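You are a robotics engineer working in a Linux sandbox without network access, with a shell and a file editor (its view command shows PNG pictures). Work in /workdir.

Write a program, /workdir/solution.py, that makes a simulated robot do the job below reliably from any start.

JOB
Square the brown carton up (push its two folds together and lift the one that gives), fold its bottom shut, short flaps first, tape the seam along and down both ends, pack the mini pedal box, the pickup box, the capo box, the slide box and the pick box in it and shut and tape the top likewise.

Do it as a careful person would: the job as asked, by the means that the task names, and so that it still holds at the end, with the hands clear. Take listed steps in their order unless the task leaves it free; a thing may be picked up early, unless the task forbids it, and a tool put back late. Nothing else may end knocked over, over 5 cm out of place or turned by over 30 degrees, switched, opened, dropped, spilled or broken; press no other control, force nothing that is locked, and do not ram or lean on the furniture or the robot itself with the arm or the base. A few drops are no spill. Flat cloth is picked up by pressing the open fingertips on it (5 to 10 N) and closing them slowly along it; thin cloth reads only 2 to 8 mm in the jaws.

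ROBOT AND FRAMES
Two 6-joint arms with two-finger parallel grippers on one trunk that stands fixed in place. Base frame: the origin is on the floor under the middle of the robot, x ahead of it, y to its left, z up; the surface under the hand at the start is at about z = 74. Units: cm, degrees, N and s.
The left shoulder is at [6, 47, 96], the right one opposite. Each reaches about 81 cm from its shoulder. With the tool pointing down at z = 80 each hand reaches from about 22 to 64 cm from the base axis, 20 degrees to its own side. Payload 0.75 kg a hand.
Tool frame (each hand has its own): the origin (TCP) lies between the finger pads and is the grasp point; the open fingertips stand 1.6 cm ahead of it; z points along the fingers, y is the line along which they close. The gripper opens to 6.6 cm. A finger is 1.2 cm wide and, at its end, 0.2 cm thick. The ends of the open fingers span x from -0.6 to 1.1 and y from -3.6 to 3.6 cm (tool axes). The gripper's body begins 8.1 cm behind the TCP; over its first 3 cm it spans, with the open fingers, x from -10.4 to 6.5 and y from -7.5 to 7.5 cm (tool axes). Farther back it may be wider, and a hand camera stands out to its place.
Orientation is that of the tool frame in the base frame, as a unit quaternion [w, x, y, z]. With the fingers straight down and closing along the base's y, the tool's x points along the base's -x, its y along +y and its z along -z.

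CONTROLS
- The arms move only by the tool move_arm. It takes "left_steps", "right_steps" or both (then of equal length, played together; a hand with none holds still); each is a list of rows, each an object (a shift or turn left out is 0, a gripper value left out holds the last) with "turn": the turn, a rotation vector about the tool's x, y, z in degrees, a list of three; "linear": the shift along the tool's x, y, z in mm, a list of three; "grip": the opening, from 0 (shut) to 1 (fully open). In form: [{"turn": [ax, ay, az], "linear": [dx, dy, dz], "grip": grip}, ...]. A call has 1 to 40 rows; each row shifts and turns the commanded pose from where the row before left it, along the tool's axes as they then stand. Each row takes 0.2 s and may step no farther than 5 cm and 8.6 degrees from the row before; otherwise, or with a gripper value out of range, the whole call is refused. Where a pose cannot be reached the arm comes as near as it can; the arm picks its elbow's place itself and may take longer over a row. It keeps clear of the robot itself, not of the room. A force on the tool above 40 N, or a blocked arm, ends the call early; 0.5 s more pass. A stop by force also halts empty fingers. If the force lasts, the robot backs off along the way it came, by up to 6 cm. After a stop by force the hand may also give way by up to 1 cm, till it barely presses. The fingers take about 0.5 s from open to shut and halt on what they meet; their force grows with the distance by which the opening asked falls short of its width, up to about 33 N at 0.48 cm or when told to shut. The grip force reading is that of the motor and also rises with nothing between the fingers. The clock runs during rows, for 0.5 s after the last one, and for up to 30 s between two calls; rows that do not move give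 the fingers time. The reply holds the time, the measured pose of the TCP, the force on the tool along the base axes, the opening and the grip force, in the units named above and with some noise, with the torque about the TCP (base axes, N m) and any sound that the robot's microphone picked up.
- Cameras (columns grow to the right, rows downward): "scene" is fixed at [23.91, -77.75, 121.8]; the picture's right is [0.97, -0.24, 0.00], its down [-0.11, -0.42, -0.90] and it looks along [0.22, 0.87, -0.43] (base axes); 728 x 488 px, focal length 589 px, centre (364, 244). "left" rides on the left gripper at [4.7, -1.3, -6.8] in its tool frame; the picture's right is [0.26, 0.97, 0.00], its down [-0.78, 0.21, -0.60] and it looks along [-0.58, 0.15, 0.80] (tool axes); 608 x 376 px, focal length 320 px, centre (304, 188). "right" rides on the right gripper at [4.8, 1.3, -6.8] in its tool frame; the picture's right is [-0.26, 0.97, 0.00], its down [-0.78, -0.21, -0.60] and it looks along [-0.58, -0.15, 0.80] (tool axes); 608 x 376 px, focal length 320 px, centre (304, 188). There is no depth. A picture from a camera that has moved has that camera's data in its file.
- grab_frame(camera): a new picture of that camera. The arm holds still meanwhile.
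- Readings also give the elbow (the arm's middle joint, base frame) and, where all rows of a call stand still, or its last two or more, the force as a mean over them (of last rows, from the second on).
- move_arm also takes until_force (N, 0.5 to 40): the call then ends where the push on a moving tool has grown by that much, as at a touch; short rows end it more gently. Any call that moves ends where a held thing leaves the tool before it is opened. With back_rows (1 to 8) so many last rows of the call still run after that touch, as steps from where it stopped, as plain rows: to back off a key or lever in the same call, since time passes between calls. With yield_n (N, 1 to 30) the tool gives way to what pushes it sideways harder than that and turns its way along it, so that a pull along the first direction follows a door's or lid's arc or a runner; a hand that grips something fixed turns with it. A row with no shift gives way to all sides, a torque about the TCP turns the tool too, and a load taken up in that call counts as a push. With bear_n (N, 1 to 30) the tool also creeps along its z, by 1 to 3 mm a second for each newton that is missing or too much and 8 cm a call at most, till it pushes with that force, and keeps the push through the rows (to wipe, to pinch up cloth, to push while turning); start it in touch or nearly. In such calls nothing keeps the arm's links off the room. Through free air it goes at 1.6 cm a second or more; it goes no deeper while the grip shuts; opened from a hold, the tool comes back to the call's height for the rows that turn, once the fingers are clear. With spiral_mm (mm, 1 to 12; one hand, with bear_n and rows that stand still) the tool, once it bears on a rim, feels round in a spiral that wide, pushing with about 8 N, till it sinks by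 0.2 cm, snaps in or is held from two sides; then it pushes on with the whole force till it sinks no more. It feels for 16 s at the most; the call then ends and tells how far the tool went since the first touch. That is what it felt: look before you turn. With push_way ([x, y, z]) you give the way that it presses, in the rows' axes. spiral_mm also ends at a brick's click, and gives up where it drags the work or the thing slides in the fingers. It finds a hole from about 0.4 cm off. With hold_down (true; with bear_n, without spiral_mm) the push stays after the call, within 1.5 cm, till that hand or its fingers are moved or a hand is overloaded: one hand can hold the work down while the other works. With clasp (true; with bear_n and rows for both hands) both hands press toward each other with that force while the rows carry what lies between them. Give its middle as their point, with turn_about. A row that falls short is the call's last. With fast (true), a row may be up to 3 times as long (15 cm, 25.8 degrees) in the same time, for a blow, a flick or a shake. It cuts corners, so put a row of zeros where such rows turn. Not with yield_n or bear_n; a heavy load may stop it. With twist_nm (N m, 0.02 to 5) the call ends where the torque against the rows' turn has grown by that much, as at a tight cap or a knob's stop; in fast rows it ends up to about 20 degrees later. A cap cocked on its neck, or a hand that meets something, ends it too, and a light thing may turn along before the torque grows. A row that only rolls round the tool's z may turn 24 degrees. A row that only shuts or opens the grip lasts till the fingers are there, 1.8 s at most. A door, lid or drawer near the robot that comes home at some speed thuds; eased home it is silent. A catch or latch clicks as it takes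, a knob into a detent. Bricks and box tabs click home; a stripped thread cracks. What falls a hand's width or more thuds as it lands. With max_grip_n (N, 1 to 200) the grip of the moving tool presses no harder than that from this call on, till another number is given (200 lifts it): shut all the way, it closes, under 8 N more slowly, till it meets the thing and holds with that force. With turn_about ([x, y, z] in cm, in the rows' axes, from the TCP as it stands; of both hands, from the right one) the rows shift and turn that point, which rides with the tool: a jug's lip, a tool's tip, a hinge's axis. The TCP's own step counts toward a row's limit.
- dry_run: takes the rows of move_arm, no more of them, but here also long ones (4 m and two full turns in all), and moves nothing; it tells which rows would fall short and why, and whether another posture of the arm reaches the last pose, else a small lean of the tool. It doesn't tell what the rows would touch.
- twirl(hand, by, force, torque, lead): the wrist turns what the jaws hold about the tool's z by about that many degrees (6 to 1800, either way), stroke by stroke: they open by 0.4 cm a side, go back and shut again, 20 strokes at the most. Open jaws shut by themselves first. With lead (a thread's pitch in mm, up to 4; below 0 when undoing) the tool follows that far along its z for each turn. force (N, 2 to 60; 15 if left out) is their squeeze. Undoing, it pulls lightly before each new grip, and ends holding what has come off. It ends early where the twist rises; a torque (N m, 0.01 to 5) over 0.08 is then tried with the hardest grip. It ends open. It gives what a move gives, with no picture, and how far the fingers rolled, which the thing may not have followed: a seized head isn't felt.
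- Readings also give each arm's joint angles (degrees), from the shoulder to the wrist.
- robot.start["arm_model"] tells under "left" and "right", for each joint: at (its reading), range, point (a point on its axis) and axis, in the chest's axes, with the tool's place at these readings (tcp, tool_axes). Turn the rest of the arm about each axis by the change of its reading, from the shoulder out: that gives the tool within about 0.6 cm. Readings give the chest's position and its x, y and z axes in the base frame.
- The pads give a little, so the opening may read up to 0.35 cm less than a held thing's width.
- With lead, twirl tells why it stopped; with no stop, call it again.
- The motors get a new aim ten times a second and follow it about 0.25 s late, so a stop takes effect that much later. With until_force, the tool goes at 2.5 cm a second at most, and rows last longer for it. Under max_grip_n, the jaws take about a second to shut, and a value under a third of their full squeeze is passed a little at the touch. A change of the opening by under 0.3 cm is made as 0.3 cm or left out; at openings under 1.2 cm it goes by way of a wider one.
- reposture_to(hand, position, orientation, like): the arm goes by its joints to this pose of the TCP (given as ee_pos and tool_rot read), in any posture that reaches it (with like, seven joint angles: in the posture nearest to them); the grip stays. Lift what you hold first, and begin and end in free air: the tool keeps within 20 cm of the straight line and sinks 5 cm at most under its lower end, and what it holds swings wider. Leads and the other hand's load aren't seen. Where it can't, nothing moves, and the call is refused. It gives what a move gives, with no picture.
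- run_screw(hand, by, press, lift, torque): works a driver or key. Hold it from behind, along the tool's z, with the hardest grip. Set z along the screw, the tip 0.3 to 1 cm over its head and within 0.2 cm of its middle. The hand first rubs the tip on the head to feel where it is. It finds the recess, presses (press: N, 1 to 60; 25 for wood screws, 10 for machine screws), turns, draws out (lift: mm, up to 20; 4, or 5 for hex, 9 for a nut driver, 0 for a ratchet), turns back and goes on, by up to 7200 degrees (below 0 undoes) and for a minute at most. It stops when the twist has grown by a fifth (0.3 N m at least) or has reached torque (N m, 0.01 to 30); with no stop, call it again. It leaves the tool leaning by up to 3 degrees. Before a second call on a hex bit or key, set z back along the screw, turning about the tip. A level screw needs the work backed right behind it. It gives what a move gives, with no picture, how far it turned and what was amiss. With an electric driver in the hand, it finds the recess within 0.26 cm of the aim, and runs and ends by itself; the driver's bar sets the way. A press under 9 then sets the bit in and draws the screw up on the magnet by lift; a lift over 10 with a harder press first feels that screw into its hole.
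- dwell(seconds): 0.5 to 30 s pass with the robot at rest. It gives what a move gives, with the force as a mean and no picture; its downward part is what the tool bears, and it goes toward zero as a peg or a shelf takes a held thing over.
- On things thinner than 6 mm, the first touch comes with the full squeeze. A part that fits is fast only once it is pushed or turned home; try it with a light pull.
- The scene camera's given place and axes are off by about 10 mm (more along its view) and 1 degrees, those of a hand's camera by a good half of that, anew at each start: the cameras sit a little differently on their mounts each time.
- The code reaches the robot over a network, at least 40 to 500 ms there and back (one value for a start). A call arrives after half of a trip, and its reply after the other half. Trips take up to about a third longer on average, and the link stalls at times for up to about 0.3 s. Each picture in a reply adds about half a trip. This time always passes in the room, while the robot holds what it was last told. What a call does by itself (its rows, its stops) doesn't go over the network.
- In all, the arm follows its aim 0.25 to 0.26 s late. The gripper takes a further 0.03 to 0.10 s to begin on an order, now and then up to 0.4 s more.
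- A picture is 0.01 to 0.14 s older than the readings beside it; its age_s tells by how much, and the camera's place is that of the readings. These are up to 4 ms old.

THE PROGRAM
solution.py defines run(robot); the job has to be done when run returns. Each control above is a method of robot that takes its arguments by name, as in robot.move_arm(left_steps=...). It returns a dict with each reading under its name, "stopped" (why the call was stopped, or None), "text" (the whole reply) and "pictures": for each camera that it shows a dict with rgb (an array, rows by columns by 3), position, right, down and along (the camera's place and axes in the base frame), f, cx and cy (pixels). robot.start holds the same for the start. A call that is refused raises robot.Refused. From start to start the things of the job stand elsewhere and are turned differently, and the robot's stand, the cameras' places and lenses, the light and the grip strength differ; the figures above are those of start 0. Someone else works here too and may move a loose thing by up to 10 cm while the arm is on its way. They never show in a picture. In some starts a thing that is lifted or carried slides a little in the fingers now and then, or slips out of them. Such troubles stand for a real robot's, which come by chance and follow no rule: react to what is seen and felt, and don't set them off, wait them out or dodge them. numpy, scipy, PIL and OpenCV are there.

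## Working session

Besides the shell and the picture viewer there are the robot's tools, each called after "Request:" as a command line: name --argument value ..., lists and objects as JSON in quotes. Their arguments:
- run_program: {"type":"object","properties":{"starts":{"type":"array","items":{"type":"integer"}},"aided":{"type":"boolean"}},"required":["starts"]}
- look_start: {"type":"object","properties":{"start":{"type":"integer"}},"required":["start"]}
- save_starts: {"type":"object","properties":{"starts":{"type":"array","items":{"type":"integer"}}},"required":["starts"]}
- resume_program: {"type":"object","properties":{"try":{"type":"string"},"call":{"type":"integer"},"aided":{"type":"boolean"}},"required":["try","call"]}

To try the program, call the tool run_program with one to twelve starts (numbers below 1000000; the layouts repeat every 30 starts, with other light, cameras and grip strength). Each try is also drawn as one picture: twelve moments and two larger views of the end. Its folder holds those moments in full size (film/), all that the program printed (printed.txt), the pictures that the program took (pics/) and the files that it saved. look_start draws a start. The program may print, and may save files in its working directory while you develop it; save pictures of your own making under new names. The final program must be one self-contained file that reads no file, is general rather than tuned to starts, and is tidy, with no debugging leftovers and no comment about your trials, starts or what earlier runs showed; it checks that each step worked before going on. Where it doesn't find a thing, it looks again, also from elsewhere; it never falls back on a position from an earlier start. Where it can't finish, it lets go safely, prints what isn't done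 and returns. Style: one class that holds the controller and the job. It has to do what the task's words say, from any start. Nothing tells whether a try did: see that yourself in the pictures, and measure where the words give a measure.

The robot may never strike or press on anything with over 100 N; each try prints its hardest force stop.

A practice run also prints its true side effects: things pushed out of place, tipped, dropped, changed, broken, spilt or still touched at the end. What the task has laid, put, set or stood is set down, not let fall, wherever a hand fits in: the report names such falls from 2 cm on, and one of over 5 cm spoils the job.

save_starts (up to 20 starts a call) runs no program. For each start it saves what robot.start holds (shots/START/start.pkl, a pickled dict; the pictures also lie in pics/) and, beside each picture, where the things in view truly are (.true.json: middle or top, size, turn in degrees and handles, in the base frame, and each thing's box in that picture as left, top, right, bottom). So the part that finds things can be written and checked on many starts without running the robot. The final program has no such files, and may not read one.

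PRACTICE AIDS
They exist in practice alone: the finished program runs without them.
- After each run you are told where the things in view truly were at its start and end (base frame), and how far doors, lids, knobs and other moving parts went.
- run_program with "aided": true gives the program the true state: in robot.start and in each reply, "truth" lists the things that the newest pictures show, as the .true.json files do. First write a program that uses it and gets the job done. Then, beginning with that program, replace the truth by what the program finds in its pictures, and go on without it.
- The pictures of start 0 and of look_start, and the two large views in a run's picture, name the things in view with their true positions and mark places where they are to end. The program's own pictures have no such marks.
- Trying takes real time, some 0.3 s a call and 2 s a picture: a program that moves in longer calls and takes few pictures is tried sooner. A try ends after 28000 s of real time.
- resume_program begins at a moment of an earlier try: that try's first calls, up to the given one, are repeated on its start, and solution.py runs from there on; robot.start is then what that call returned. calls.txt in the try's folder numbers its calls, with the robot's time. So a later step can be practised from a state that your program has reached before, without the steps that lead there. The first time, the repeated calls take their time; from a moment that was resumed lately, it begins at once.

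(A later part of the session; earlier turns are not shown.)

```bash
cd /workdir && cat src/h_tape.py src/i_pack.py; cat dev/harness.py dev/x1.py dv.sh
```

```text
    # ------------------------------------------------------------ the tape gun

    def grasp_handle(self, take):
        self.travel({'right': take(0, 8)[0]}, {'right': 5.4}, rest=1)
        if not shows_colour([self.picture('right')], RED, moved(self.gun, GUN_HANDLE)[0]):
            raise Trouble('the tape gun seems to have moved')
        if self.gun_home is None:
            self.gun_home = self.gun
        self.take_hold('right', take(0), 2.15, 'the handle')

    def drag_gun(self, goal):
        """Takes the gun by its handle and draws it over the table."""
        self.look_at_gun()
        start = self.gun

        def take(slant, skew, roll, share, back=0):
            return glide(start, goal, share) @ gun_grip(slant, skew) @ turn('z', roll) @ shift(0, 0, -back)

        _, skew, _ = choices = grid((0, 10), (-10, 0, 10), (0, 180))
        move = Move(take, choices, (vec(0, 0, 1, 1), vec(8, 0, 0, 8)), 5.4, np.abs(skew) / 8)
        take = self.plan('move the tape gun', {'right': move}, skip=('gun', 'handle'), touch=('table',))['right']
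        self.grasp_handle(take)
        self.follow({'right': take(ramp(0, 1))}, rest=1)
        self.grip(right=5.4)
        self.gun = goal
        self.follow({'right': take(1, 8)}, step=2.5, free=True)

    def plan_tilt(self, gun, grip, purpose):
        """The right hand's way to the gun's handle, and on with it till the gun hangs against the hand in this grip."""
        def take(slant, skew, share, back=0, up=0):
            skewed = gun @ gun_grip(0, skew) @ invert(gun_grip(0))
            tilted = skewed @ shift(15.2, 0, -2.9) @ turn('y', 40 * share) @ shift(-15.2, 0, 2.9)
            return shift(0, 0, up) @ tilted @ grip @ turn('y', (slant - GUN_DROOP) * (1 - share)) @ shift(0, 0, -back)

        slant, skew = choices = grid((0, 8, 16, 24), range(-15, 16, 5))
        course = vec(0, 0, 0.5, 1, 1), vec(8, 0, 0, 0, 0), vec(0, 0, 0, 0, 8)
        move = Move(take, choices, course, 5.4, np.abs(skew) / 12 - slant / 60)
        return self.plan(purpose, {'right': move}, skip=('gun', 'handle'), touch=('table',))['right']

    def lift_gun(self):
        """Raises the handle in a light grip, so that the gun turns against the hand; then grips hard and lifts it."""
        self.look_at_gun()
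        try:
            take = self.plan_tilt(self.gun, gun_grip(GUN_DROOP), 'take the tape gun')
        except NoRoom:
            self.drag_gun(self.gun_aside())
            take = self.plan_tilt(self.gun, gun_grip(GUN_DROOP), 'take the tape gun')
        self.grasp_handle(take)
        self.carry_gun(invert(gun_grip(GUN_DROOP)))
        try:
            self.follow({'right': take(ramp(0, 1.05, count=8))}, step=1.5, rest=2, max_grip_n=12)
        finally:
            self.follow({'right': self.aimed('right')}, rest=4, max_grip_n=200)
        self.follow({'right': take(1, 0, 8)}, step=1.5, rest=1, free=True)

    def carry_gun(self, gun_in_hand):
        self.gun_in_hand = gun_in_hand
        self.carry(('gun', 'handle'), moved(gun_in_hand, GUN_HEAD + GUN_HANDLE), partial(self.lay_gun_down, self.gun))

    def lay_gun_down(self, goal):
        """Sets the gun's head on the table, and lowers the handle, which turns in the fingers."""
        take = self.plan_tilt(goal, invert(self.gun_in_hand), 'lay the tape gun down')
        self.travel({'right': take(1, 0, 8)[0]})
        self.gun = goal
        self.follow({'right': take(ramp(1, 0, count=8))}, step=1, rest=2)
        self.note('laid')
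        self.grip(right=5.4)
        self.follow({'right': take(0, 8)}, step=2, free=True)

    def gun_aside(self):
        """A place for the gun that leaves room for packing."""
        x, y, _ = origin(self.gun)
        return stand(np.clip(x, 38, 48), min(y, max(-63, self.table.right + 9)), GUN_MIDDLE, np.clip(yaw_of(self.gun), -15, 15))

    def gun_is_home(self):
        off = step_between(self.gun_home, self.gun)
        return norm(off[:2]) < 3 and abs(off[5]) < 22

    def gun_tools(self, *course):
        return seam_tools(self.carton.frame, self.gun_in_hand, *course)

    def plan_holds(self):
        """The left hand's ways to hold the long flaps shut ahead of the gun, and later the carton beside it."""
        def hold(along, aside, bearing, slant, roll, up, back=0):
            tips = self.carton.frame @ shift(along, aside, TOP + up)
            return tips @ lean(bearing, slant) @ shift(0, 0, -back) @ turn('z', roll) @ TIPS

        def roll_along(*course):
            return Move(lambda _, *course: self.gun_tools(*course)[None], grid((0,)), course, 2.2)

        along, _, bearing, _, _ = choices = grid((-7, -5, -3), (0,), (-30, -15, 0, 15), (25, 35, 45, 55), (0, 180))
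        first = {'left': Move(hold, choices, (vec(8, 4, 0, 0, 0, 7), vec(0, 0, 0, 0, 0, 8)), OPEN, np.abs(along + 3) / 8 + np.abs(bearing) / 40),
                 'right': roll_along(vec(20, 20, 14.5, 14.5, 5, 5), vec(0, 0, -5, 3, 3, 3), vec(100, 100, 100, 100, 92, 92))}
        along, *_ = choices = grid((-7, -4, 0, 4), (6.5,), range(-135, -29, 15), (35, 45, 55, 62), (0, 180))
        second = {'left': Move(hold, choices, (vec(4, 0, 0, 0, 0, 0), vec(6, 0, 0, 0, 0, 0)), 4, np.abs(along) / 8),
                  'right': roll_along(vec(5, 5, -4, -12.5, -15, -17.5), vec(3, 3, 3, 3.5, -4.5, 0), vec(92, 92, 65, 35, 30, 65))}
        shut = carton_solid(changed(self.carton, upper=[90] * 4))
        return [self.plan('hold the carton for taping', moves, touch=('carton',), skip=('platform',), carton=shut)['left']
                for moves in (first, second)]

    def roll(self, *points, step=0.8):
        """Takes the roller through points: along the seam, above it, the gun's pitch, and the pushes backward and down."""
        along, above, pitch, back, down = [ramp(*values, count=3) for values in zip(*points)]
        tools, forces = self.gun_tools(along, above, pitch), origin(turn('z', yaw_of(self.carton.frame)) @ shift(-back, 0, -down))
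        self.follow({'right': pressing('right', tools, tools @ self.gun_in_hand @ ROLLER, forces)}, step=step, swing=4)
        self.note('roll', points[-1])

    def roll_over(self, normal, *points):
        """Rolls from point to point on a face whose normal is the carton's x (0) or z (2).

        Wherever the roller halts, the gun's place in the hand is corrected by where it feels the face to be.
        """
        first = self.gun_in_hand
        for last, point in zip(points[:1] + points, points):
            for _ in range(3):
                self.roll(last, point)
                to_carton = invert(self.carton.frame) @ self.tool('right')
                miss = (vec(point[0], 0, TOP + point[1]) - origin(to_carton @ self.gun_in_hand @ ROLLER)) * np.eye(3)[normal]
                self.carry_gun(invert(to_carton) @ shift(*miss) @ to_carton @ self.gun_in_hand)
                self.note('felt', miss[normal])
                if norm(origin(self.gun_in_hand) - origin(first)) > 3.5:
                    self.carry_gun(first)
                    raise Trouble('the roller does not meet the carton where it should')
                if norm(miss) < 0.35:
                    break
                last = point

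    def tape_seam(self):
        """Tapes up one end, along the seam and down the other end, while the left hand holds the carton."""
        hold, brace = self.plan_holds()
        corner, end, top = HALF_LENGTH + CARD, HALF_LENGTH + CARD + ROLLER_RADIUS, ROLLER_RADIUS
        self.travel({'left': hold(8)[0], 'right': self.gun_tools(20, 0, 100)}, {'left': OPEN}, rest=1)
        self.check_carton([self.picture('left')])
        self.follow({'left': hold(vec(5, 1))}, step=0.8)
        self.follow({'left': pressed('left', hold(0.5), vec(0, 0, -15))}, step=0.7, rest=1, openings={'left': 4.5})
        self.note('held')
        self.roll((end + 3, -5.5, 102, 0, 0), (end + 0.5, -5.5, 102, 0, 0), step=1.5)
        self.roll_over(0, (end, -5.5, 102, 7, 0), (end, -2.5, 102, 7, -2))
        self.roll((end, -2.5, 102, 7, -2), (end, 0, 102, 7, -2), (end - 0.3, top + 0.8, 102, 6, 0), (corner - 0.4, top + 0.8, 102, 0, 0))
        self.roll_over(2, (corner - 0.4, top, 102, 0, 7), (8, top, 97, 2, 7), (5, top, 92, 2, 7))
        self.carton = changed(self.carton, upper=[90] * 4)
        self.follow({'left': hold(vec(2, 7), vec(0, 8))}, step=1.5, free=True)
        self.travel({'left': brace(4, 6)[0]}, {'left': 4})
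        self.follow({'left': join(brace(vec(3, 0.6)), pressed('left', brace(0.4), vec(0, 0, -12)))}, step=1, rest=1)
        self.roll_over(2, (5, top, 92, 2, 7), (0.5, top, 78, 2, 7), (-4, top, 65, 2, 7), (-9, top, 41, 1, 7))
        self.roll((-9, top, 41, 1, 7), (-corner, top, 36, 2, 7), (-end - 0.9, top - 0.4, 34, 1, 2), (-end - 0.9, -0.7, 33, 0, 0))
        self.roll_over(0, (-end, -0.7, 33, -7, 0), (-end, -3, 31, -7, 2), (-end, -5.5, 30, -7, 2))
        self.passes += 1
        # Rocking the gun forward draws the tape over the blade.
        self.roll((-end, -5.5, 30, -7, 2), (-end - 0.5, -5.5, 48, -3, 0), (-end - 4, -5.5, 62, 0, 0))
        self.roll((-end - 4, -5.5, 62, 0, 0), (-end - 6, -2, 65, 0, 0), (-end - 6, 6, 65, 0, 0), step=1.2)
        self.follow({'left': brace(vec(2, 4), vec(0, 6))}, step=2, free=True)

    def tape(self):
        self.lift_gun()
        self.look_at_held_gun()
        self.tape_seam()
        try:
            self.lay_gun_down(self.gun_home if self.packed else self.gun_aside())
        except NoRoom:
            self.load.put_back()

    # ------------------------------------------------------------ packing

    def staging_room(self, cartons):
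        """Places on the table where a box can change hands, and the room that each has beside each opened carton."""
        x, y = grid(np.arange(24, 50, 1.5), np.arange(-14, 20, 1.5))
        places = np.c_[x, y, np.full(len(x), TABLE + 1)]
        reach = np.minimum(*[62 - norm(places[:, :2] - SHOULDER[hand][:2]) for hand in HANDS])
        room = np.minimum.reduce([reach / 2, x[:, 0] - self.table.near - 4, distance(places, self.around('table', 'carton', *BOXES)) - 5])
        shadow = [block(shift(0, -2.5), 23, 22, 99)]
        return places, np.minimum(room, (distance(apply(invert(cartons), places), shadow) - 8) / 2)

    def packing_place(self):
        """Where the carton is to stand so that the boxes can change hands to the left of it."""
        return self.choose_place(ON_BOTTOM, PACKING, lambda paths: self.staging_room(paths[:, -1])[1].max(-1))

    def flap_move(self, goal, bent):
        """The right hand's ways to pinch the near long flap deeply, draw the carton to the goal by it and bend it."""
        start, first = self.carton.frame, self.carton.upper[0]

        def pinch(along, skew, roll, depth, share, angle, back=0):
            flap = flap_frame(changed(self.carton, frame=glide(start, goal, share)), 0, angle)
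            return flap @ shift(along, 0, depth) @ turn('y', 180 + skew) @ turn('z', roll) @ TIPS @ shift(0, 0, -back)

        along, skew, _, depth = choices = grid(range(-6, 7, 3), range(-60, 61, 10), (0, 180), (1.5, 2.5, 3.5))
        course = vec(0, 0, 0.5, 1, 1, 1), vec(first, first, first, first, (first + bent) / 2, bent), vec(8, 0, 0, 0, 0, 0)
        move = Move(pinch, choices, course, 3.5, np.abs(along) / 8 + np.abs(skew) / 100 + depth / 3)
        return move, carton_solid(changed(self.with_flaps((0,), course[1]), frame=glide(start, goal, course[0])))

    def work_flap(self, goal, bent, rest, press):
        """Draws the open carton to a goal by its near long flap, and holds that bent till its crease has set."""
        first, (move, solid) = self.carton.upper[0], self.flap_move(goal, bent)
        self.park('left')
        pinch = self.plan('take the carton by its flap', {'right': move}, skip=self.packed, carton=solid)['right']
        self.begin({'right': pinch}, 3.5, 0, first, 8)
        self.take_hold('right', pinch(0, first), CARD, 'the flap')
        self.follow({'right': pinch(ramp(0, 1), first)}, step=1)
        self.place_carton(changed(self.carton, frame=goal))
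        self.note('towed')

        def bend(*angles):
            crease = flap_frame(self.carton, 0, ramp(*angles, count=8))
            self.follow({'right': pressing('right', pinch(1, ramp(*angles, count=8)), crease, vec(0, 0, -press))}, step=1, swing=4)

        bend(first, first)
        bend(first, (first + bent) / 2)
        self.note('half')
        bend((first + bent) / 2, bent)
        self.note('bent')
        self.wait(10)
        self.note('bent')
        bend(bent, rest)
        self.follow({'right': pinch(1, rest)}, rest=1)
        self.grip(right=3.5)
        self.follow({'right': pinch(1, rest, 8)}, step=2, free=True)
        self.carton = self.with_flaps((0,), rest)

    @staticmethod
    def box_move(name, start, goal, high):
        """A hand's ways to take a box by its sides and to set it down at the goal."""
        _, width, height = BOXES[name].size

        def hold(slant, roll, half_turn, tilt_start, tilt_goal, box, placed, up=0, back=0):
            tilt = np.where(placed, tilt_goal, tilt_start)
            tips = shift(0, 0, max(height / 2 - 1.9, 1 - height / 2)) @ lean(0, slant) @ turn('z', roll) @ shift(back / 2, 0, -back)
            return shift(0, 0, up + width / 2 * np.abs(sin(tilt))) @ box @ turn('z', half_turn * placed) @ turn('x', tilt) @ tips @ TIPS

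        slants, tilts = (-45, -33, -24, -17, -9, 0, 9, 17, 24, 33, 45), (-24, -20, -16, -8, 0, 8, 16, 20, 24)
        slant, _, _, tilt_start, tilt_goal = choices = grid(slants, (0, 180), (0, 180), (-15, -8, 0, 8, 15), tilts)
        cost = np.abs(slant) / 60 + np.abs(tilt_start) / 9 + np.abs(tilt_goal) / 30
        course = np.array([start] * 3 + [goal] * 2), vec(0, 0, 0, 1, 1), vec(4, 0, 9, high, 0), vec(6, 0, 0, 0, 0)
        return Move(hold, choices, course, width + 1, cost)

    def spot_of(self, name):
        along, across, above = BOXES[name].spot
        return self.carton.frame @ stand(along, across, 1.5 * CARD - HINGE_HEIGHT[0] + above + BOXES[name].size[2] / 2, 90)

    def box_options(self, name):
        return {'skip': (name, *self.packed), 'touch': ('table', 'tray', 'carton'), 'mind_other': False}

    def transfer(self, hand, name, goal, high):
        """Picks a box up and sets it down."""
        def set_down(place, placed, above):
            self.travel({hand: hold(place, placed, above)[0]}, rest=1)
            if placed and hand == 'right':
                self.check_carton([self.picture(hand)])
            self.boxes[name] = place
            self.follow({hand: hold(place, placed, vec(above / 2 + 1, 2))}, step=2)
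            self.follow({hand: hold(place, placed, 0)}, step=0.7, rest=1)
            self.note('down', name)
            self.grip(**{hand: width + 0.7})
            self.follow({hand: hold(place, placed, vec(2, above))}, step=1.5, free=True)

        width, move = BOXES[name].size[1], self.box_move(name, self.boxes[name], goal, high)
        hold = self.plan(f'move the {name}', {hand: move}, **self.box_options(name))[hand]
        self.park(OTHER[hand])
        self.travel({hand: hold(self.boxes[name], 0, 4, 6)[0]}, {hand: min(width + 2.4, OPEN)}, rest=1)
        self.check_box(name, [self.picture(hand)])
        start = self.boxes[name]
        self.take_hold(hand, hold(start, 0, vec(5, 0)), width - 0.1, f'the {name}')
        self.carry((name,), moved(invert(hold(start, 0)[0]) @ start, box_solid(name)), partial(set_down, start, 0, 9))
        self.follow({hand: hold(start, 0, 9)}, step=2, free=True)
        set_down(goal, 1, high)

    def staging_spot(self, name):
        """Where the left hand is to put a box, so that the right one can take it."""
        places, room = self.staging_room(self.carton.frame)
        x, y, _ = places[np.argmax(room)]
        ranked = []
        for spot in stand(x, y, TABLE + BOXES[name].size[2] / 2, np.arange(0, 180, 30)):
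            bring = self.weigh({'left': self.box_move(name, self.boxes[name], spot, 7)}, **self.box_options(name))
            pack = self.weigh({'right': self.box_move(name, spot, self.spot_of(name), 17)}, **self.box_options(name))
            if min(bring.room, pack.room) >= 0.1:
                ranked.append((bring.score + pack.score + worth(self.room_for(spot[None], outline(box_solid(name)), name)), spot))
        if not ranked:
            raise NoRoom(f'there is no place for the {name} to change hands')
        return max(ranked, key=lambda entry: entry[0])[1]

    def pack(self, name):
        """Does what is next to get a box packed: making way for the hand, bringing the box near, or setting it in."""
        if self.carton.upper[0] < -28:
            with suppress(NoRoom):
                return self.transfer('right', name, self.spot_of(name), 17)
            with suppress(NoRoom):
                return self.transfer('left', name, self.staging_spot(name), 7)
        self.work_flap(self.packing_place(), -85, -40, 15)
        return self.look_at_carton()

# ---------------------------------------------------------------- practice only: harness (truth is only logged)
import os, pickle, glob, json, time, traceback
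np.set_printoptions(precision=1, suppress=True, linewidth=200)
START = int(os.getcwd().split('start')[-1]) if 'start' in os.getcwd() else 0
def log(*a): print(*a, file=open('log.txt', 'a'))
def short(aim):
    for k, v in (('square', 'square'), ('stand the', 'stand'), ('turn the', 'turn'), ('raise the', 'tow'), ('put the', 'home')):
        if aim.startswith(k): return v
    w = aim.split(); two = '2' * ('top' in w)
    return w[-2] if w[0] == 'pack' else 'tape' + two if w[0] == 'tape' else w[2] + two

class Spy:
    def __init__(s, robot): s.robot = robot; s.start = robot.start; s.Refused = robot.Refused; s.n = 0; s.truth = []; s.heard = []; s.log = []; s.time = 0; s.moves = []
    def __getattr__(s, name):
        def call(**k):
            o = getattr(s.robot, name)(**k); s.n += 1; s.time = o.get('time_s', s.time)
            if name != 'grab_frame': s.moves.append((s.n, name, k, {a: b for a, b in o.items() if a not in ('pictures', 'truth')}))
            if name == 'grab_frame': s.truth.append(o.get('truth'))
            s.heard += [l[7:] for l in o.get('text', '').split('\n') if l.startswith('heard')]
            if o.get('stopped'): log('  STOP', s.n, o['stopped'][:150])
            return o
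        return call

class Dev(CartonPacker):
    NOTES = (); step = 'survey'; UNTIL = None; marks = ''
    def picture(s, hand):
        shot = super().picture(hand); shot.call = s.robot.n; shot.truth = s.robot.truth[-1]; shot.step = s.step
        shot.state = {k: getattr(s, k, None) for k in ('carton', 'gun', 'gun_in_hand', 'tray', 'leaflet')}; shot.state['boxes'] = dict(s.boxes)
        shot.state['q'] = {h: s.joints(h) for h in HANDS}; shot.state['width'] = {h: s.width(h) for h in HANDS}; shot.state['load'] = s.load and s.load.solid
        s.robot.log.append(changed(shot, rgb=None, free=None)); s.kept.append((s.robot.log[-1], shot)) if s.step == 'survey' else None
        return shot
    def latest(s, n=4): return merge_truth(s.robot.truth[-(n if s.step != 'survey' else 40):])
    def off(s, a, b, period=360): return '(%.1f,%.1f,%.1f,%.0f)' % (*(origin(a) - origin(b)), wrap(yaw_of(a) - yaw_of(b), period))
    def note(s, *a):
        n, T = s.robot.n, s.latest(); heard, s.robot.heard = s.robot.heard, []; heard = ' '.join(h[:34] for h in heard)
        if a[0] == 'carton':
            c = true_carton(T, a[1]); return log(n, s.step, 'see', carton_text(a[1]), 'like %.2f' % likeness(a[2], carton_solid(a[1]), s.around('carton', *s.packed)), 'TRUE', c and carton_text(c), heard)
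        if a[0] == 'check':
            c = true_carton(s.latest(2), s.carton); return log(n, s.step, 'check', *[np.round(x).astype(int) for x in a[1:]], c and s.off(s.carton.frame, c.frame), heard)
        if a[0] == 'gun': return log(n, s.step, 'gun', pose_text(s.gun), 'red tape gun' in T and s.off(s.gun, true_frame(T['red tape gun'])), heard)
        if a[0] in ('box', 'close'):
            f = s.boxes[a[1]] if a[0] == 'box' else a[2]
            return log(n, s.step, a[0], a[1], f is not None and pose_text(f), a[1] in T and (s.off(f, true_frame(T[a[1]]), 180) if f is not None else 'T' + pose_text(true_frame(T[a[1]]))), a[1] in T and 't%d' % T[a[1]]['tilt'], heard)
        if a[0] == 'grip':
            g = invert(s.gun_in_hand); t = 'red tape gun' in T and s.true_grip(T['red tape gun'])
            return log(n, s.step, 'grip', *[f'{origin(x)} phi{atan(x[0, 2], -x[2, 2]):.1f}' for x in (g, t) if x is not False], s.width('right'), heard)
        if a[0] == 'cells': print(' ', s.step, a[1])
        c = None
        if s.NOTES == 'all' or a[0] in s.NOTES:
            s.robot.grab_frame(camera='scene'); T = s.latest(1); c = true_carton(T, s.carton)
            if 'red tape gun' in T and s.load and 'gun' in s.load.names and c is not None:
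                g = s.true_grip(T['red tape gun']); R = invert(c.frame) @ s.tool('right') @ invert(g) @ ROLLER
                a = a + ('roller', origin(R) - vec(0, 0, TOP), 'e%.0f phi%.0f' % (atan(-R[2, 0], R[0, 0]), atan(g[0, 2], -g[2, 2])))
        err = [(origin(s.tool(h)) - origin(s.aimed(h))).round(1).tolist() for h in HANDS]
        log(n, s.step, *[np.round(np.array(x) * 1.0, 2).tolist() if not isinstance(x, str) else x for x in a], 'e', *err, 'F', *[[round(x) for x in s.reading[h + '_wrist_force']] for h in HANDS], carton_text(c) if c else '', heard)
    def true_grip(s, t):
        tool = s.tool('right'); c = vec(*t['centre']); w = tool[:3, :3].T @ (c - t['handles'][0])
        gy = vec(0, np.sign(w[1]), 0); gx = unit(w * vec(1, 0, 1)); G = shift(*c); G[:3, :3] = tool[:3, :3] @ np.c_[gx, gy, np.cross(gx, gy)]
        return invert(G) @ tool
    def survey(s):
        if s.step != 'survey': return
        s.kept = []; super().survey(); T = s.latest()
        for a, b in s.kept: a.camera, a.tool = b.camera, b.tool
        s.kept = None
        log('table', s.table, 'leaflet', s.leaflet is not None and pose_text(s.leaflet), 'carton leaflet' in T and pose_text(true_leaflet(T['carton leaflet'])),
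            'tray', s.tray is not None and pose_text(s.tray), 'blue order tray' in T and pose_text(true_tray(T['blue order tray'])))
    def withdraw(s): log(s.robot.n, s.step, 'WITHDRAW', traceback.format_exc().strip().split('\n')[-1][:150]); super().withdraw()
    def attempt(s, aim, *rest):
        name = short(aim)
        if getattr(s, 'skip_to', None) not in (None, name): return
        if s.step == s.UNTIL: raise Trouble('enough')
        if getattr(s, 'skip_to', None) is None:
            s.wait(.5); d = {k: v for k, v in s.__dict__.items() if k != 'robot'}; d['reading'] = {k: v for k, v in s.reading.items() if k not in ('pictures', 'truth')}
            pickle.dump({**d, 'call': s.robot.n, 'skip_to': name}, open(f'ck_{name}.pkl', 'wb')); s.marks += f' {name}:{s.robot.n}'
        s.skip_to, s.step = None, name; super().attempt(aim, *rest)

def practise(robot, cls):
    spy = Spy(robot); j = cls(spy) if robot.start['time_s'] == 0 else cls.__new__(cls); t0 = time.time()
    if robot.start['time_s'] > 0:
        for f in sorted(glob.glob(f'/workdir/runs/*_start{START}/ck_*.pkl'))[::-1]:
            d = pickle.load(open(f, 'rb'))
            if abs(d['reading']['time_s'] - robot.start['time_s']) < .3 and norm(vec(*d['reading']['right_ee_pos']) - robot.start['right_ee_pos']) < .1: break
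        else: raise RuntimeError('no checkpoint')
        spy.n = d.pop('call'); j.__dict__.update(d); j.robot = spy; j.step = 'resumed'; j.marks = ''; print('resumed', f)
    try: j.do_job()
    finally:
        log(j.marks); print(j.marks.split()[-1:], 'end %.0f s, real %.0f, cpu %.0f' % (spy.time, time.time() - t0, time.process_time()))
        pickle.dump(spy.log, open('shots.pkl', 'wb')); pickle.dump(({a: b for a, b in robot.start.items() if a not in ('pictures', 'truth')}, spy.moves, j.errors), open('moves.pkl', 'wb'))
class X(Dev):
    NOTES = ('upright', 'left gone', 'stood', 'carried', 'bent', 'shorts')
def run(robot): practise(robot, X)
#!/bin/bash
# ./dv.sh dev/xNN.py : practice build
cd /workdir; cat src/[a-y]_*.py dev/truth.py dev/harness.py "$@" > solution.py; python3 -m py_compile solution.py
```

```bash
cd /workdir && cat src/c_w_fit.py; cat tmp/ld.py
```

```text
# ---------------------------------------------------------------- fitting shapes to pictures

DIRECTIONS = 12
# A piece of an edge speaks against a shape where a picture bears it out less than this.
DOUBT = 0.2


def edge_maps(shot):
    """For each direction, how much more of an edge runs through or near each pixel than round about it."""
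    light, (v, u) = np.log(shot.rgb.astype(np.float32) + 15), np.mgrid[-6:7, -6:7]
    strength = []
    for angle in np.arange(DIRECTIONS) * 180 / DIRECTIONS:
        along, across = u * cos(angle) + v * sin(angle), v * cos(angle) - u * sin(angle)
        step = cv2.filter2D(light, -1, across * np.exp(-(along / 3.5) ** 2 - (across / 1.2) ** 2))
        strength.append(np.sqrt(cv2.transform(step * step, np.ones((1, 3)))))
    peak, grain = cv2.dilate(np.max(strength, 0), np.ones((3, 3))) + 1e-6, np.median(strength[0][shot.free > 0])
    maps = []
    for edge in strength:
        edge = (edge / peak) ** 3 * edge ** 2 / (edge ** 2 + (4 * grain) ** 2) * shot.free
        wide = cv2.dilate(edge, np.ones((7, 7)))
        both = cv2.GaussianBlur(edge, (0, 0), 0.6) + cv2.GaussianBlur(wide, (0, 0), 2.2) - cv2.blur(edge + wide, (45, 45))
        maps.append((60 * both * shot.free).astype(np.int8))
    return np.array(maps)


def halved(shot):
    """A picture at half its size."""
    return changed(shot, rgb=cv2.resize(shot.rgb, None, fx=0.5, fy=0.5, interpolation=cv2.INTER_AREA), edges=None,
                   free=np.pad(shot.free[2:-2:2, 2:-2:2], 1), focal=shot.focal / 2, centre=shot.centre / 2 - 0.25)


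def edge_pieces(solid):
    """Short pieces of the edges of a solid: their starts and ends in turn."""
    ends = [apply(frame, block_pieces(*half)) for frame, half in solid]
    stack = np.broadcast_shapes(*[part.shape[:-2] for part in ends])
    return np.concatenate([np.broadcast_to(part, stack + part.shape[-2:]) for part in ends], -2)


@cache
def block_pieces(*half):
    pieces = set()
    for axis in np.flatnonzero(vec(*half) > 0.25):
        marks = np.linspace(-half[axis], half[axis], int(half[axis] / 0.6) + 2)
        for corner in itertools.product(*[(-h, h) for h in half]):
            points = [corner[:axis] + (mark,) + corner[axis + 1:] for mark in marks]
            pieces.update(zip(points, points[1:]))
    return np.reshape(sorted(pieces), (-1, 3))


def in_sight(shot, points, solid):
    """Which points no block of the solid hides from the camera."""
    seen = np.ones(points.shape[:-1], bool)
    for frame, half in solid:
        if half.min() > 0:
            eye = apply(invert(frame), origin(shot.camera)[None])
            way = apply(invert(frame), points) - eye + 1e-9
            middle, reach = -eye / way, (half - 0.03) / np.abs(way)
            enter, leave = (middle - reach).max(-1), (middle + reach).min(-1)
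            seen = seen & ((enter > leave) | (enter > 1) | (leave < 0))
    return seen


def looked_up(image, pixels, *layer):
    """The values of an image at pixels, and nought outside it."""
    u, v = (np.clip(np.rint(pixels[..., k]), 0, image.shape[-1 - k] - 1).astype(int) for k in (0, 1))
    return image[(*layer, v, u)]


def support(shot, pieces, camera=None):
    """For each piece of an edge, how much of it a picture bears out, and how much it could show, in pixels."""
    if shot.edges is None:
        shot.edges = edge_maps(shot)
    pixels = project(shot, pieces, camera).astype(np.float32)
    middle, way = (pixels[..., ::2, :] + pixels[..., 1::2, :]) / 2, pixels[..., 1::2, :] - pixels[..., ::2, :]
    direction = np.rint(atan(way[..., 1], way[..., 0]) * (DIRECTIONS / 180)).astype(int) % DIRECTIONS
    length = np.minimum(np.hypot(way[..., 0], way[..., 1]), 14)
    return looked_up(shot.edges, middle, direction) * length / 120, looked_up(shot.free, middle) * length


def seen_pieces(shot, pieces, solid):
    return in_sight(shot, (pieces[..., ::2, :] + pieces[..., 1::2, :]) / 2, solid)


def agreement(shots, solid, around):
    """How much of a solid's edges the pictures bear out, and how much they could show."""
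    pieces = edge_pieces(solid)
    return sum((np.array(support(shot, pieces)) * seen_pieces(shot, pieces, solid + around)).sum(-1) for shot in shots)


def evidence(shots, solid, around):
    borne, shown = agreement(shots, solid, around)
    return borne - DOUBT * shown


def likeness(shots, solid, around):
    """The share of a solid's edges that the pictures bear out: about a third if it is there."""
    borne, shown = agreement(shots, solid, around)
    return borne / (shown + 100)


def likely_shifts(shots, solid, around, pivot, reach, swing, step=1.0):
    """The shifts over the table, and the turns about a pivot, that bring a solid's edges best onto those of the pictures."""
    steps = np.hstack(grid(*[np.arange(-reach, reach + 0.1, step)] * 2, np.arange(-swing, swing + 0.1, 4 * step)))
    back = invert(shift(*pivot) @ stand(steps[:, 0], steps[:, 1], 0, steps[:, 2]) @ shift(*-pivot))
    pieces, score = edge_pieces(solid), np.zeros(len(steps))
    for shot in shots:
        seen = pieces.reshape(-1, 2, 3)[seen_pieces(shot, pieces, solid + around)]
        seen = seen[::len(seen) // 160 + 1].reshape(-1, 3)
        for batch in np.array_split(np.arange(len(steps)), len(steps) // 1500 + 1):
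            score[batch] += support(shot, seen, back[batch] @ shot.camera)[0].sum(-1)
    found = []
    for _ in range(3):
        found.append(steps[score.argmax()])
        score[norm((steps - found[-1]) / (1, 1, 4)) < 2.5 * step] = -np.inf
    return found


def refine(shots, shape, values, steps, around):
    """Changes the values till the edges of the solid shape(*values) lie best on those of the pictures."""
    nudges = np.hstack(grid(*[(0, -step, step) if step else (0,) for step in steps]))
    for scale in (1, 0.4, 0.15):
        solid = shape(*values)
        seen = [np.repeat(seen_pieces(shot, edge_pieces(solid), solid + around), 2) for shot in shots]
        for _ in range(6):
            pieces = edge_pieces(shape(*(values + scale * nudges).T))
            best = np.argmax(sum(support(shot, pieces[:, part])[0].sum(-1) for shot, part in zip(shots, seen)))
            values = values + scale * nudges[best]
            if not best:
                break
    return values


def lying(carton):
    return carton.frame[..., 2, 2].max() < 0.5


def nudged(carton, x, y, yaw, shear):
    """The carton shifted and turned on the table, and with another shear under the same upper side."""
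    if not lying(carton):
        return changed(carton, frame=shift(x, y) @ carton.frame @ turn('z', yaw), shear=shear)
    ground = shift(x, y) @ ground_of(carton) @ turn('z', yaw) @ shift(2 * HALF_WIDTH * (cos(carton.shear) - cos(shear)))
    return changed(carton, frame=lying_carton(ground, shear).frame, shear=shear)


def fit_walls(shots, guess, around, step=(0, 0, 0)):
    """The carton at the place, near a guessed one, and with the shear that the pictures show."""
    shape = partial(nudged, guess)
    shears = np.clip(guess.shear + np.arange(-16, 17, 2), 1, 179)
    shear = shears[evidence(shots, carton_solid(shape(*step, shears)), around).argmax()]
    return shape(*refine(shots, lambda *values: carton_solid(shape(*values)), vec(*step, shear), (0.5, 0.5, 2, 3), around))


def fit_flaps(shots, carton, around):
    """The carton with its upper flaps at the angles that the pictures show.

    The long ones may hide the short ones, and taped ones stay shut.
    """
    for k in (0, 2, 1, 3):
        if max(carton.upper[::2]) < (30 if k % 2 else 90):
            angles = np.arange(-70, 111 if k % 2 else 90, 1.0)
            score = evidence(shots, [flap_block(carton, k, angles)], carton_solid(carton, (k,)) + around)
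            score += 20 * np.exp(-((angles - carton.upper[k]) / 10) ** 2)
            carton = changed(carton, upper=carton.upper[:k] + [angles[score.argmax()]] + carton.upper[k + 1:])
    return carton


def fit_carton(shots, guess, around, reach=12, swing=24):
    """The carton that the pictures show near a guessed one."""
    pivot = origin(ground_of(guess) if lying(guess) else guess.frame)
    found = [fit_walls(shots, guess, around, step) for step in likely_shifts(shots, carton_solid(guess), around, pivot, reach, swing)]
    carton = max(found, key=lambda carton: agreement(shots, carton_solid(carton), around)[0])
    return fit_walls(shots, carton if lying(carton) else fit_flaps(shots, carton, around), around)


def fit_level(shots, solid, frame, around):
    """The level frame, near a given one, that lays a solid's edges best on those of the pictures."""
    def place(x, y, yaw):
        return shift(x, y) @ frame @ turn('z', yaw)

    found = [place(*refine(shots, lambda *values: moved(place(*values), solid), step, (0.2, 0.2, 1), around))
             for step in likely_shifts(shots, moved(frame, solid), around, origin(frame), 2, 10, 0.33)]
    return max(found, key=lambda frame: evidence(shots, moved(frame, solid), around))


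def tints(shot, *colours):
    """Where a picture shows one of the colours, with any print on them."""
    mask = np.any([tinted(shot, colour) for colour in colours], 0).astype(np.uint8)
    return cv2.morphologyEx(mask, cv2.MORPH_CLOSE, np.ones((7, 7))) * shot.free


def colour_share(shots, colours, points):
    """For each point, the share of the pictures showing it that have one of the colours there."""
    votes, views = np.zeros((2,) + points.shape[:-1])
    for shot in shots:
        pixels = project(shot, points)
        votes, views = votes + looked_up(tints(shot, *colours), pixels), views + looked_up(shot.free, pixels)
    return (votes / np.maximum(views, 1)).astype(np.float32)


def shows_colour(shots, colour, part):
    """Whether the pictures have a colour on most of what they show of a block's top."""
    frame, half = part
    points = apply(frame, np.hstack(grid(np.linspace(-0.9, 0.9, 15), (-0.6, 0, 0.6), (1,))) * half)
    shown = np.any([looked_up(shot.free, project(shot, points)) for shot in shots], 0)
    return colour_share(shots, [colour], points).sum() >= 0.7 * shown.sum()


def raster(half):
    return np.stack(np.meshgrid(*[np.arange(-half, half + 0.1, 0.5)] * 2, [0], indexing='ij'), -1)[:, :, 0]


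def coloured_places(shots, colours, patch, centre, reach):
    """The level frames within reach of a centre where the footprint of a solid best fits a patch of colour."""
    places, window = raster(reach + 16) + centre, raster(int(norm(outline(patch)).max()) + 3)
    share, yaws, fits = colour_share(shots, colours, places), np.arange(0, 360, 8), []
    for yaw in yaws:
        gap = distance(window, moved(turn('z', yaw), patch))
        inside, about = gap <= 0, (gap > 0.6) & (gap < 2)
        fits.append(cv2.filter2D(share, -1, inside / inside.sum() - about / about.sum())[32:-32, 32:-32])
    best, yaw, places, found = np.max(fits, 0), yaws[np.argmax(fits, 0)], places[32:-32, 32:-32], []
    while len(found) < 3 and best.max() > 0.15:
        at = np.unravel_index(best.argmax(), best.shape)
        found.append(stand(*places[at], yaw[at]))
        best[norm(places - places[at]) < 4] = 0
    return found


def find_coloured(shots, colours, patch, edges, top, guess, reach, around):
    """The level frame of a thing at a guessed one or within reach of it, or None.

    It is told by its edges, and by a patch of colour that lies `top` above its frame.
    """
    places = coloured_places(shots, colours, patch, origin(guess @ shift(0, 0, top)), reach) if reach else []
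    inside, best, found = raster(16)[distance(raster(16), patch) <= 0] + vec(0, 0, top), 0, None
    for start in [guess] + [place @ shift(0, 0, -top) for place in places]:
        frame = fit_level(shots, edges, start, around)
        like, colour = likeness(shots, moved(frame, edges), around), colour_share(shots, colours, apply(frame, inside)).mean()
        if like > 0.18 and colour > 0.12 and like + colour / 4 > best and distance(origin(frame)[None], around)[0] > 0:
            best, found = like + colour / 4, frame
    return found


def find_box(shots, name, guess, reach, around):
    solid = box_solid(name)
    frame = find_coloured(shots, [BOXES[name].colour], solid, solid, BOXES[name].size[2] / 2, guess, reach, around)
    return None if frame is None else frame @ turn('z', 180 * (frame[:2, 0] @ guess[:2, 0] < 0))


def find_gun(shots, guess, reach, around):
    return find_coloured(shots, [RED], GUN_RED, GUN_EDGES, 2, guess, reach, around)


def find_grip(shots, tool):
    """The tool's frame on the gun that it holds, or None."""
    def grip(x, y, z, slant, skew):
        return shift(x, y, z) @ gun_grip(GUN_DROOP + slant, skew)

    def edges(*values):
        return moved(tool @ invert(grip(*values)), GUN_EDGES)

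    tried = np.hstack(grid(np.arange(-4, 4.1, 0.5), (0,), np.arange(-2.5, 2.6, 0.5), np.arange(-16, 17, 2), (0,)))
    values = refine(shots, edges, tried[evidence(shots, edges(*tried.T), []).argmax()], (0.3, 0.15, 0.3, 1.5, 0.8), [])
    return grip(*values) if likeness(shots, edges(*values), []) > 0.15 else None


def find_tray(shots, guess):
    return find_coloured(shots, [TRAY_BLUE] + [kind.colour for kind in BOXES.values()], TRAY, TRAY, 1, guess, 28, [])


def find_leaflet(shots, points):
    """The leaflet's foot: roughly from the points that lie on its sheet, and then from the sheet's edges."""
    points = points[(points[:, 2] > TABLE + 5) & (points[:, 2] < TABLE + 27) & (norm(points[:, :2] - (65, -10)) < 55)]
    if len(points) < 15:
        return None
    x, yaw = grid(np.arange(35, 85, 0.5), np.arange(-30, 31.0))
    feet = (turn('z', yaw) @ shift(x, 0, TABLE))[:, 0]
    on_sheet = np.abs(apply(invert(feet @ SHEET), points)[..., 2]) < 0.5
    best = on_sheet.sum(1).argmax()
    foot = feet[best] @ shift(0, np.median(apply(invert(feet[best]), points[on_sheet[best]])[:, 1]))
    feet = foot @ shift(0, np.arange(-16, 16, 0.25))
    foot = fit_level(shots, LEAFLET_EDGES, feet[evidence(shots, moved(feet, LEAFLET_EDGES), []).argmax()], [])
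    return foot if on_sheet[best].sum() >= 15 else None


def table_edge(shots, lines, length):
    """Which of these frames lies along an edge of the table with its y; the first if the pictures show none."""
    score = evidence(shots, [block(lines, 0, length, 0)], PLATFORM)
    return origin(lines[score.argmax() if score.max() > 25 else 0])


def taped_cells(shots, carton):
    """For places up one end, along the seam and down the other end: 1 if taped, -1 if bare, 0 if not seen."""
    end = HALF_LENGTH + CARD
    places = carton.frame @ join(shift(end, 0, TOP - vec(3.2, 1.3)) @ turn('y', 90), shift(np.arange(10, -11, -2.0), 0, TOP),
                                 shift(-end, 0, TOP - vec(1.3, 3.2)) @ turn('y', -90))
    along, across = grid((-0.3, 0, 0.3), (-4.2, -3.6, -1.3, -0.8, 0.8, 1.3, 3.6, 4.2))
    points, strip = apply(places, np.c_[along, across, 0 * along]), np.abs(across[:, 0]) < 2
    warmer, weight = np.zeros((2, len(places)))
    for shot in shots:
        light, pixels = np.log(cv2.blur(shot.rgb, (3, 3)).astype(np.float32) + 5), project(shot, points)
        warmth = looked_up(light[..., 0] - light[..., 2], pixels)
        facing = (unit(origin(shot.camera) - origin(places)) * places[:, :3, 2]).sum(1)
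        seen = looked_up(shot.free, pixels).all(1) * np.maximum(facing - 0.2, 0)
        warmer, weight = warmer + seen * (np.median(warmth[:, strip], 1) - np.median(warmth[:, ~strip], 1)), weight + seen
    return np.sign(warmer - 0.2 * weight)
import sys, glob, pickle, json
sys.path.insert(0,'/workdir')
for f in sorted(glob.glob('/workdir/src/[a-c]*_*.py')): exec(compile(open(f).read(),f,'exec'))
exec(compile(open('/workdir/dev/truth.py').read(),'truth','exec'))
np.set_printoptions(precision=2, suppress=True, linewidth=200)
def load_shots(run):
    S = pickle.load(open(f'/workdir/runs/{run}/shots.pkl','rb'))
    fs = sorted([f for f in glob.glob(f'/workdir/runs/{run}/pics/*.png') if 'scene' not in f and '/000_' not in f], key=lambda f:int(f.split('/')[-1].split('_')[0]))
    return S, fs
def wire(im, s, solid, col=(0,255,0), Z=1):
    for fr,h in solid:
        C=np.array(list(itertools.product((-1,1),repeat=3)))
        p=(project(s,apply(fr,C*h))+.5)*Z-.5
        for i in range(8):
            for j in range(i):
                if np.abs(C[i]-C[j]).sum()==2: cv2.line(im,tuple(np.round(p[i]*16).astype(int).tolist()),tuple(np.round(p[j]*16).astype(int).tolist()),col,1,cv2.LINE_AA,4)
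def shots_of(run, calls=None):
    """the shots of a run, with their pictures"""
    S, fs = load_shots(run)
    assert len(S) == len(fs), (len(S), len(fs))
    out = []
    for s, f in zip(S, fs):
        if calls is None or s.call in calls or s.step in calls:
            s.rgb = cv2.cvtColor(cv2.imread(f), cv2.COLOR_BGR2RGB); s.run = run; out.append(s)
    return out
def sheet(ims, cols, scale=1, name='/workdir/tmp/s.png'):
    ims = [cv2.resize(i, None, fx=scale, fy=scale, interpolation=cv2.INTER_AREA) if scale != 1 else i for i in ims]
    ims += [ims[0]*0]*(-len(ims) % cols)
    cv2.imwrite(name, cv2.cvtColor(np.vstack([np.hstack(ims[i:i+cols]) for i in range(0, len(ims), cols)]), cv2.COLOR_RGB2BGR))
def tag(s, extra=''):
    im = s.rgb.copy(); cv2.putText(im, f'{s.call} {s.step} {extra}', (4, 22), 0, .7, (255, 255, 0), 2); return im
def ready(s):
    o = OTHER[s.hand]
    s.free = free_view(s, *arm_balls(o, s.state['q'][o], hand_balls(o, s.state['width'][o]))); s.edges = None
    return s
def groups(run, pred=lambda s: True):
    """shots taken together"""
    G = []
    for s in shots_of(run):
        if not pred(s): continue
        if G and G[-1][-1].call == s.call - 1: G[-1].append(s)
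        else: G.append([s])
    return G
RUNS65 = ['065_start%d' % k for k in (50, 48, 56, 38, 42, 33, 52, 44)]
def level(c):
    if not lying(c): return changed(c, frame=stand(*origin(c.frame)[:2], ON_FLAPS if c.frame[2,3]>83 else ON_BOTTOM, yaw_of(c.frame)))
    g=ground_of(c); return changed(c, frame=lying_carton(stand(g[0,3],g[1,3],TABLE,yaw_of(g)),c.shear).frame)
def dots(im, s, solid, col, around=[]):
    P=edge_pieces(solid); v=seen_pieces(s,P,solid+around); px=project(s,P).reshape(-1,2,2)[v]
    for a,b in px: cv2.circle(im,tuple(np.rint((a+b)/2).astype(int).tolist()),1,col,-1)
    return im
```

```bash
cd /workdir && cat lg.sh; ./lg.sh 066 48 . | cut -c1-220 | tail -32; ls runs/066_start48/film runs/066_start48/pics | tail -30 | tr '\n' ' '
```

```text
#!/bin/bash
# ./lg.sh RUN START 'regex' : compact logs
sed -e 's/U\[0, 0, 0, 0\] //g; s/L\[0, 0, 0, 0\]//g; s/L\[90, 90, 90, 90\]/L90/g; s/up-\?0.00 //g; s/up-\?1.00 //g; s/, /,/g; s/-0\.0\([],)]\)/0\1/g; s/\.0\([],) ]\)/\1/g; s/^ *//; s/  */ /g' /workdir/runs/${1}_start$2/log.txt | grep -E "${3:-.}" | uniq
52 square over e [0,0,-0.1] [0.6,0.1,1.1] F [6,-9,-4] [-13,-15,32] 
54 square back e [-0.1,0.1,0.1] [-0.2,0.7,-2.9] F [5,-6,-3] [9,4,2] 
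58 square see (34.5,-39.2,82.3,-95) sh94 like 0.29 TRUE (34,-37.3,82.4,-85) sh93 L[1,0,0,0] 
62 stand check [158 177 130 143] [1127 1151 1463 1239] [0 0 1 1] (0.6,0.4,0,0) 
64 stand gripped the flap 0.31 e [-0.2,-0.2,-0.2] [0.1,-0.1,0.2] F [6,-3,1] [0,1,6] 
66 stand stood 0.24 e [-0.3,-0.1,-0.2] [-0.3,0.1,1.4] F [3,-2,0] [7,12,16] (34,-16.8,87.8,-30) sh89 U[0,0,-2,0] L[0,0,1,0] 
72 stand see (34.5,-16,87.1,-30) sh93 U[-7,0,-53,-7] like 0.13 TRUE (34,-16.9,87.7,-30) sh89 U[0,0,-1,0] L[0,0,1,0] 
72 stand see (34.5,-15.9,87.1,-30) sh93 U[-8,0,-55,-7] like 0.13 TRUE (34,-16.9,87.7,-30) sh89 U[0,0,-1,0] L[0,0,1,0] 
72 stand see (31.3,-10.1,82.3,-120) sh85 like 0.13 TRUE (34,-16.9,87.7,-30) sh89 U[0,0,-1,0] L[0,0,1,0] 
74 stand see (34.9,-17.4,87.1,-30) sh86 U[0,-2,5,0] like 0.13 TRUE (34,-16.9,87.7,-30) sh89 U[0,0,-1,0] L[0,0,1,0] 
74 stand see (34.5,-17.3,87.1,-29) sh84 U[0,-1,5,2] like 0.13 TRUE (34,-16.9,87.7,-30) sh89 U[0,0,-1,0] L[0,0,1,0] 
74 stand see (31.4,-10.2,82.3,-120) sh85 like 0.10 TRUE (34,-16.9,87.7,-30) sh89 U[0,0,-1,0] L[0,0,1,0] 
76 stand see (34.6,-17.3,87.1,-30) sh87 U[0,-12,4,0] like 0.13 TRUE (34,-16.9,87.7,-30) sh89 U[0,0,-1,0] L[1,0,1,0] 
76 stand see (34.3,-16.4,87.1,-30) sh90 U[-4,0,81,0] like 0.16 TRUE (34,-16.9,87.7,-30) sh89 U[0,0,-1,0] L[1,0,1,0] 
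76 stand see (37.1,-11.7,82.4,-30) sh91 like 0.09 TRUE (34,-16.9,87.7,-30) sh89 U[0,0,-1,0] L[1,0,1,0] 
78 stand see (34.5,-17.2,87.1,-30) sh88 U[0,3,6,0] like 0.13 TRUE (34,-16.9,87.7,-30) sh89 U[0,0,-1,0] L[1,0,1,0] 
78 stand see (34.5,-17.2,87.1,-30) sh88 U[0,3,6,1] like 0.13 TRUE (34,-16.9,87.7,-30) sh89 U[0,0,-1,0] L[1,0,1,0] 
78 stand see (33.4,-18.4,82.4,-29) sh91 like 0.07 TRUE (34,-16.9,87.7,-30) sh89 U[0,0,-1,0] L[1,0,1,0] 
80 stand see (34.5,-16.5,87.1,-30) sh89 U[-4,0,83,0] like 0.15 TRUE (34,-16.9,87.7,-30) sh89 U[0,0,-1,0] L[1,0,1,0] 
80 stand see (34.6,-16.3,87.1,-30) sh88 U[-6,0,81,0] like 0.16 TRUE (34,-16.9,87.7,-30) sh89 U[0,0,-1,0] L[1,0,1,0] 
80 stand see (33.2,-18.3,82.4,-29) sh90 like 0.06 TRUE (34,-16.9,87.7,-30) sh89 U[0,0,-1,0] L[1,0,1,0] 
82 stand see (34.5,-16.5,87.1,-30) sh89 U[-4,1,-41,3] like 0.14 TRUE (34,-16.9,87.7,-30) sh89 U[0,0,-1,0] L[1,0,1,0] 
82 stand see (34.6,-16.4,87.1,-30) sh88 U[-6,1,-40,0] like 0.14 TRUE (34,-16.9,87.7,-30) sh89 U[0,0,-1,0] L[1,0,1,0] 
82 stand see (33.2,-18.3,82.4,-29) sh90 like 0.06 TRUE (34,-16.9,87.7,-30) sh89 U[0,0,-1,0] L[1,0,1,0] 
84 stand see (34.5,-16.5,87.1,-30) sh89 U[-4,0,-48,0] like 0.13 TRUE (34,-16.9,87.7,-30) sh89 U[0,0,-1,0] L[1,0,1,0] 
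84 stand see (34.6,-16.4,87.1,-30) sh89 U[-4,0,83,0] like 0.15 TRUE (34,-16.9,87.7,-30) sh89 U[0,0,-1,0] L[1,0,1,0] 
84 stand see (36.9,-12.1,82.4,-30) sh91 like 0.06 TRUE (34,-16.9,87.7,-30) sh89 U[0,0,-1,0] L[1,0,1,0] 
86 stand see (34.6,-16.4,87.1,-30) sh89 U[-5,0,84,0] like 0.15 TRUE (34,-16.9,87.7,-30) sh89 U[0,0,-1,0] L[1,0,1,0] 
86 stand see (34.6,-16.4,87.1,-30) sh89 U[-4,0,83,0] like 0.15 TRUE (34,-16.9,87.7,-30) sh89 U[0,0,-1,0] L[1,0,1,0] 
86 stand see (36.9,-12.1,82.4,-30) sh91 like 0.06 TRUE (34,-16.9,87.7,-30) sh89 U[0,0,-1,0] L[1,0,1,0] 
86 stand WITHDRAW NoneType: None
square:25 stand:59
062_scene.json 062_scene.png 067_scene.json 067_scene.png 074_left.json 074_left.png 076_right.json 076_right.png 081_right.json 081_right.png 088_scene.json 088_scene.png 092_left.json 092_left.png 093_right.json 093_right.png 096_left.json 096_left.png 099_right.json 099_right.png 102_left.json 102_left.png 105_right.json 105_right.png 108_left.json 108_left.png 111_right.json 111_right.png 114_right.json 114_right.png 
```

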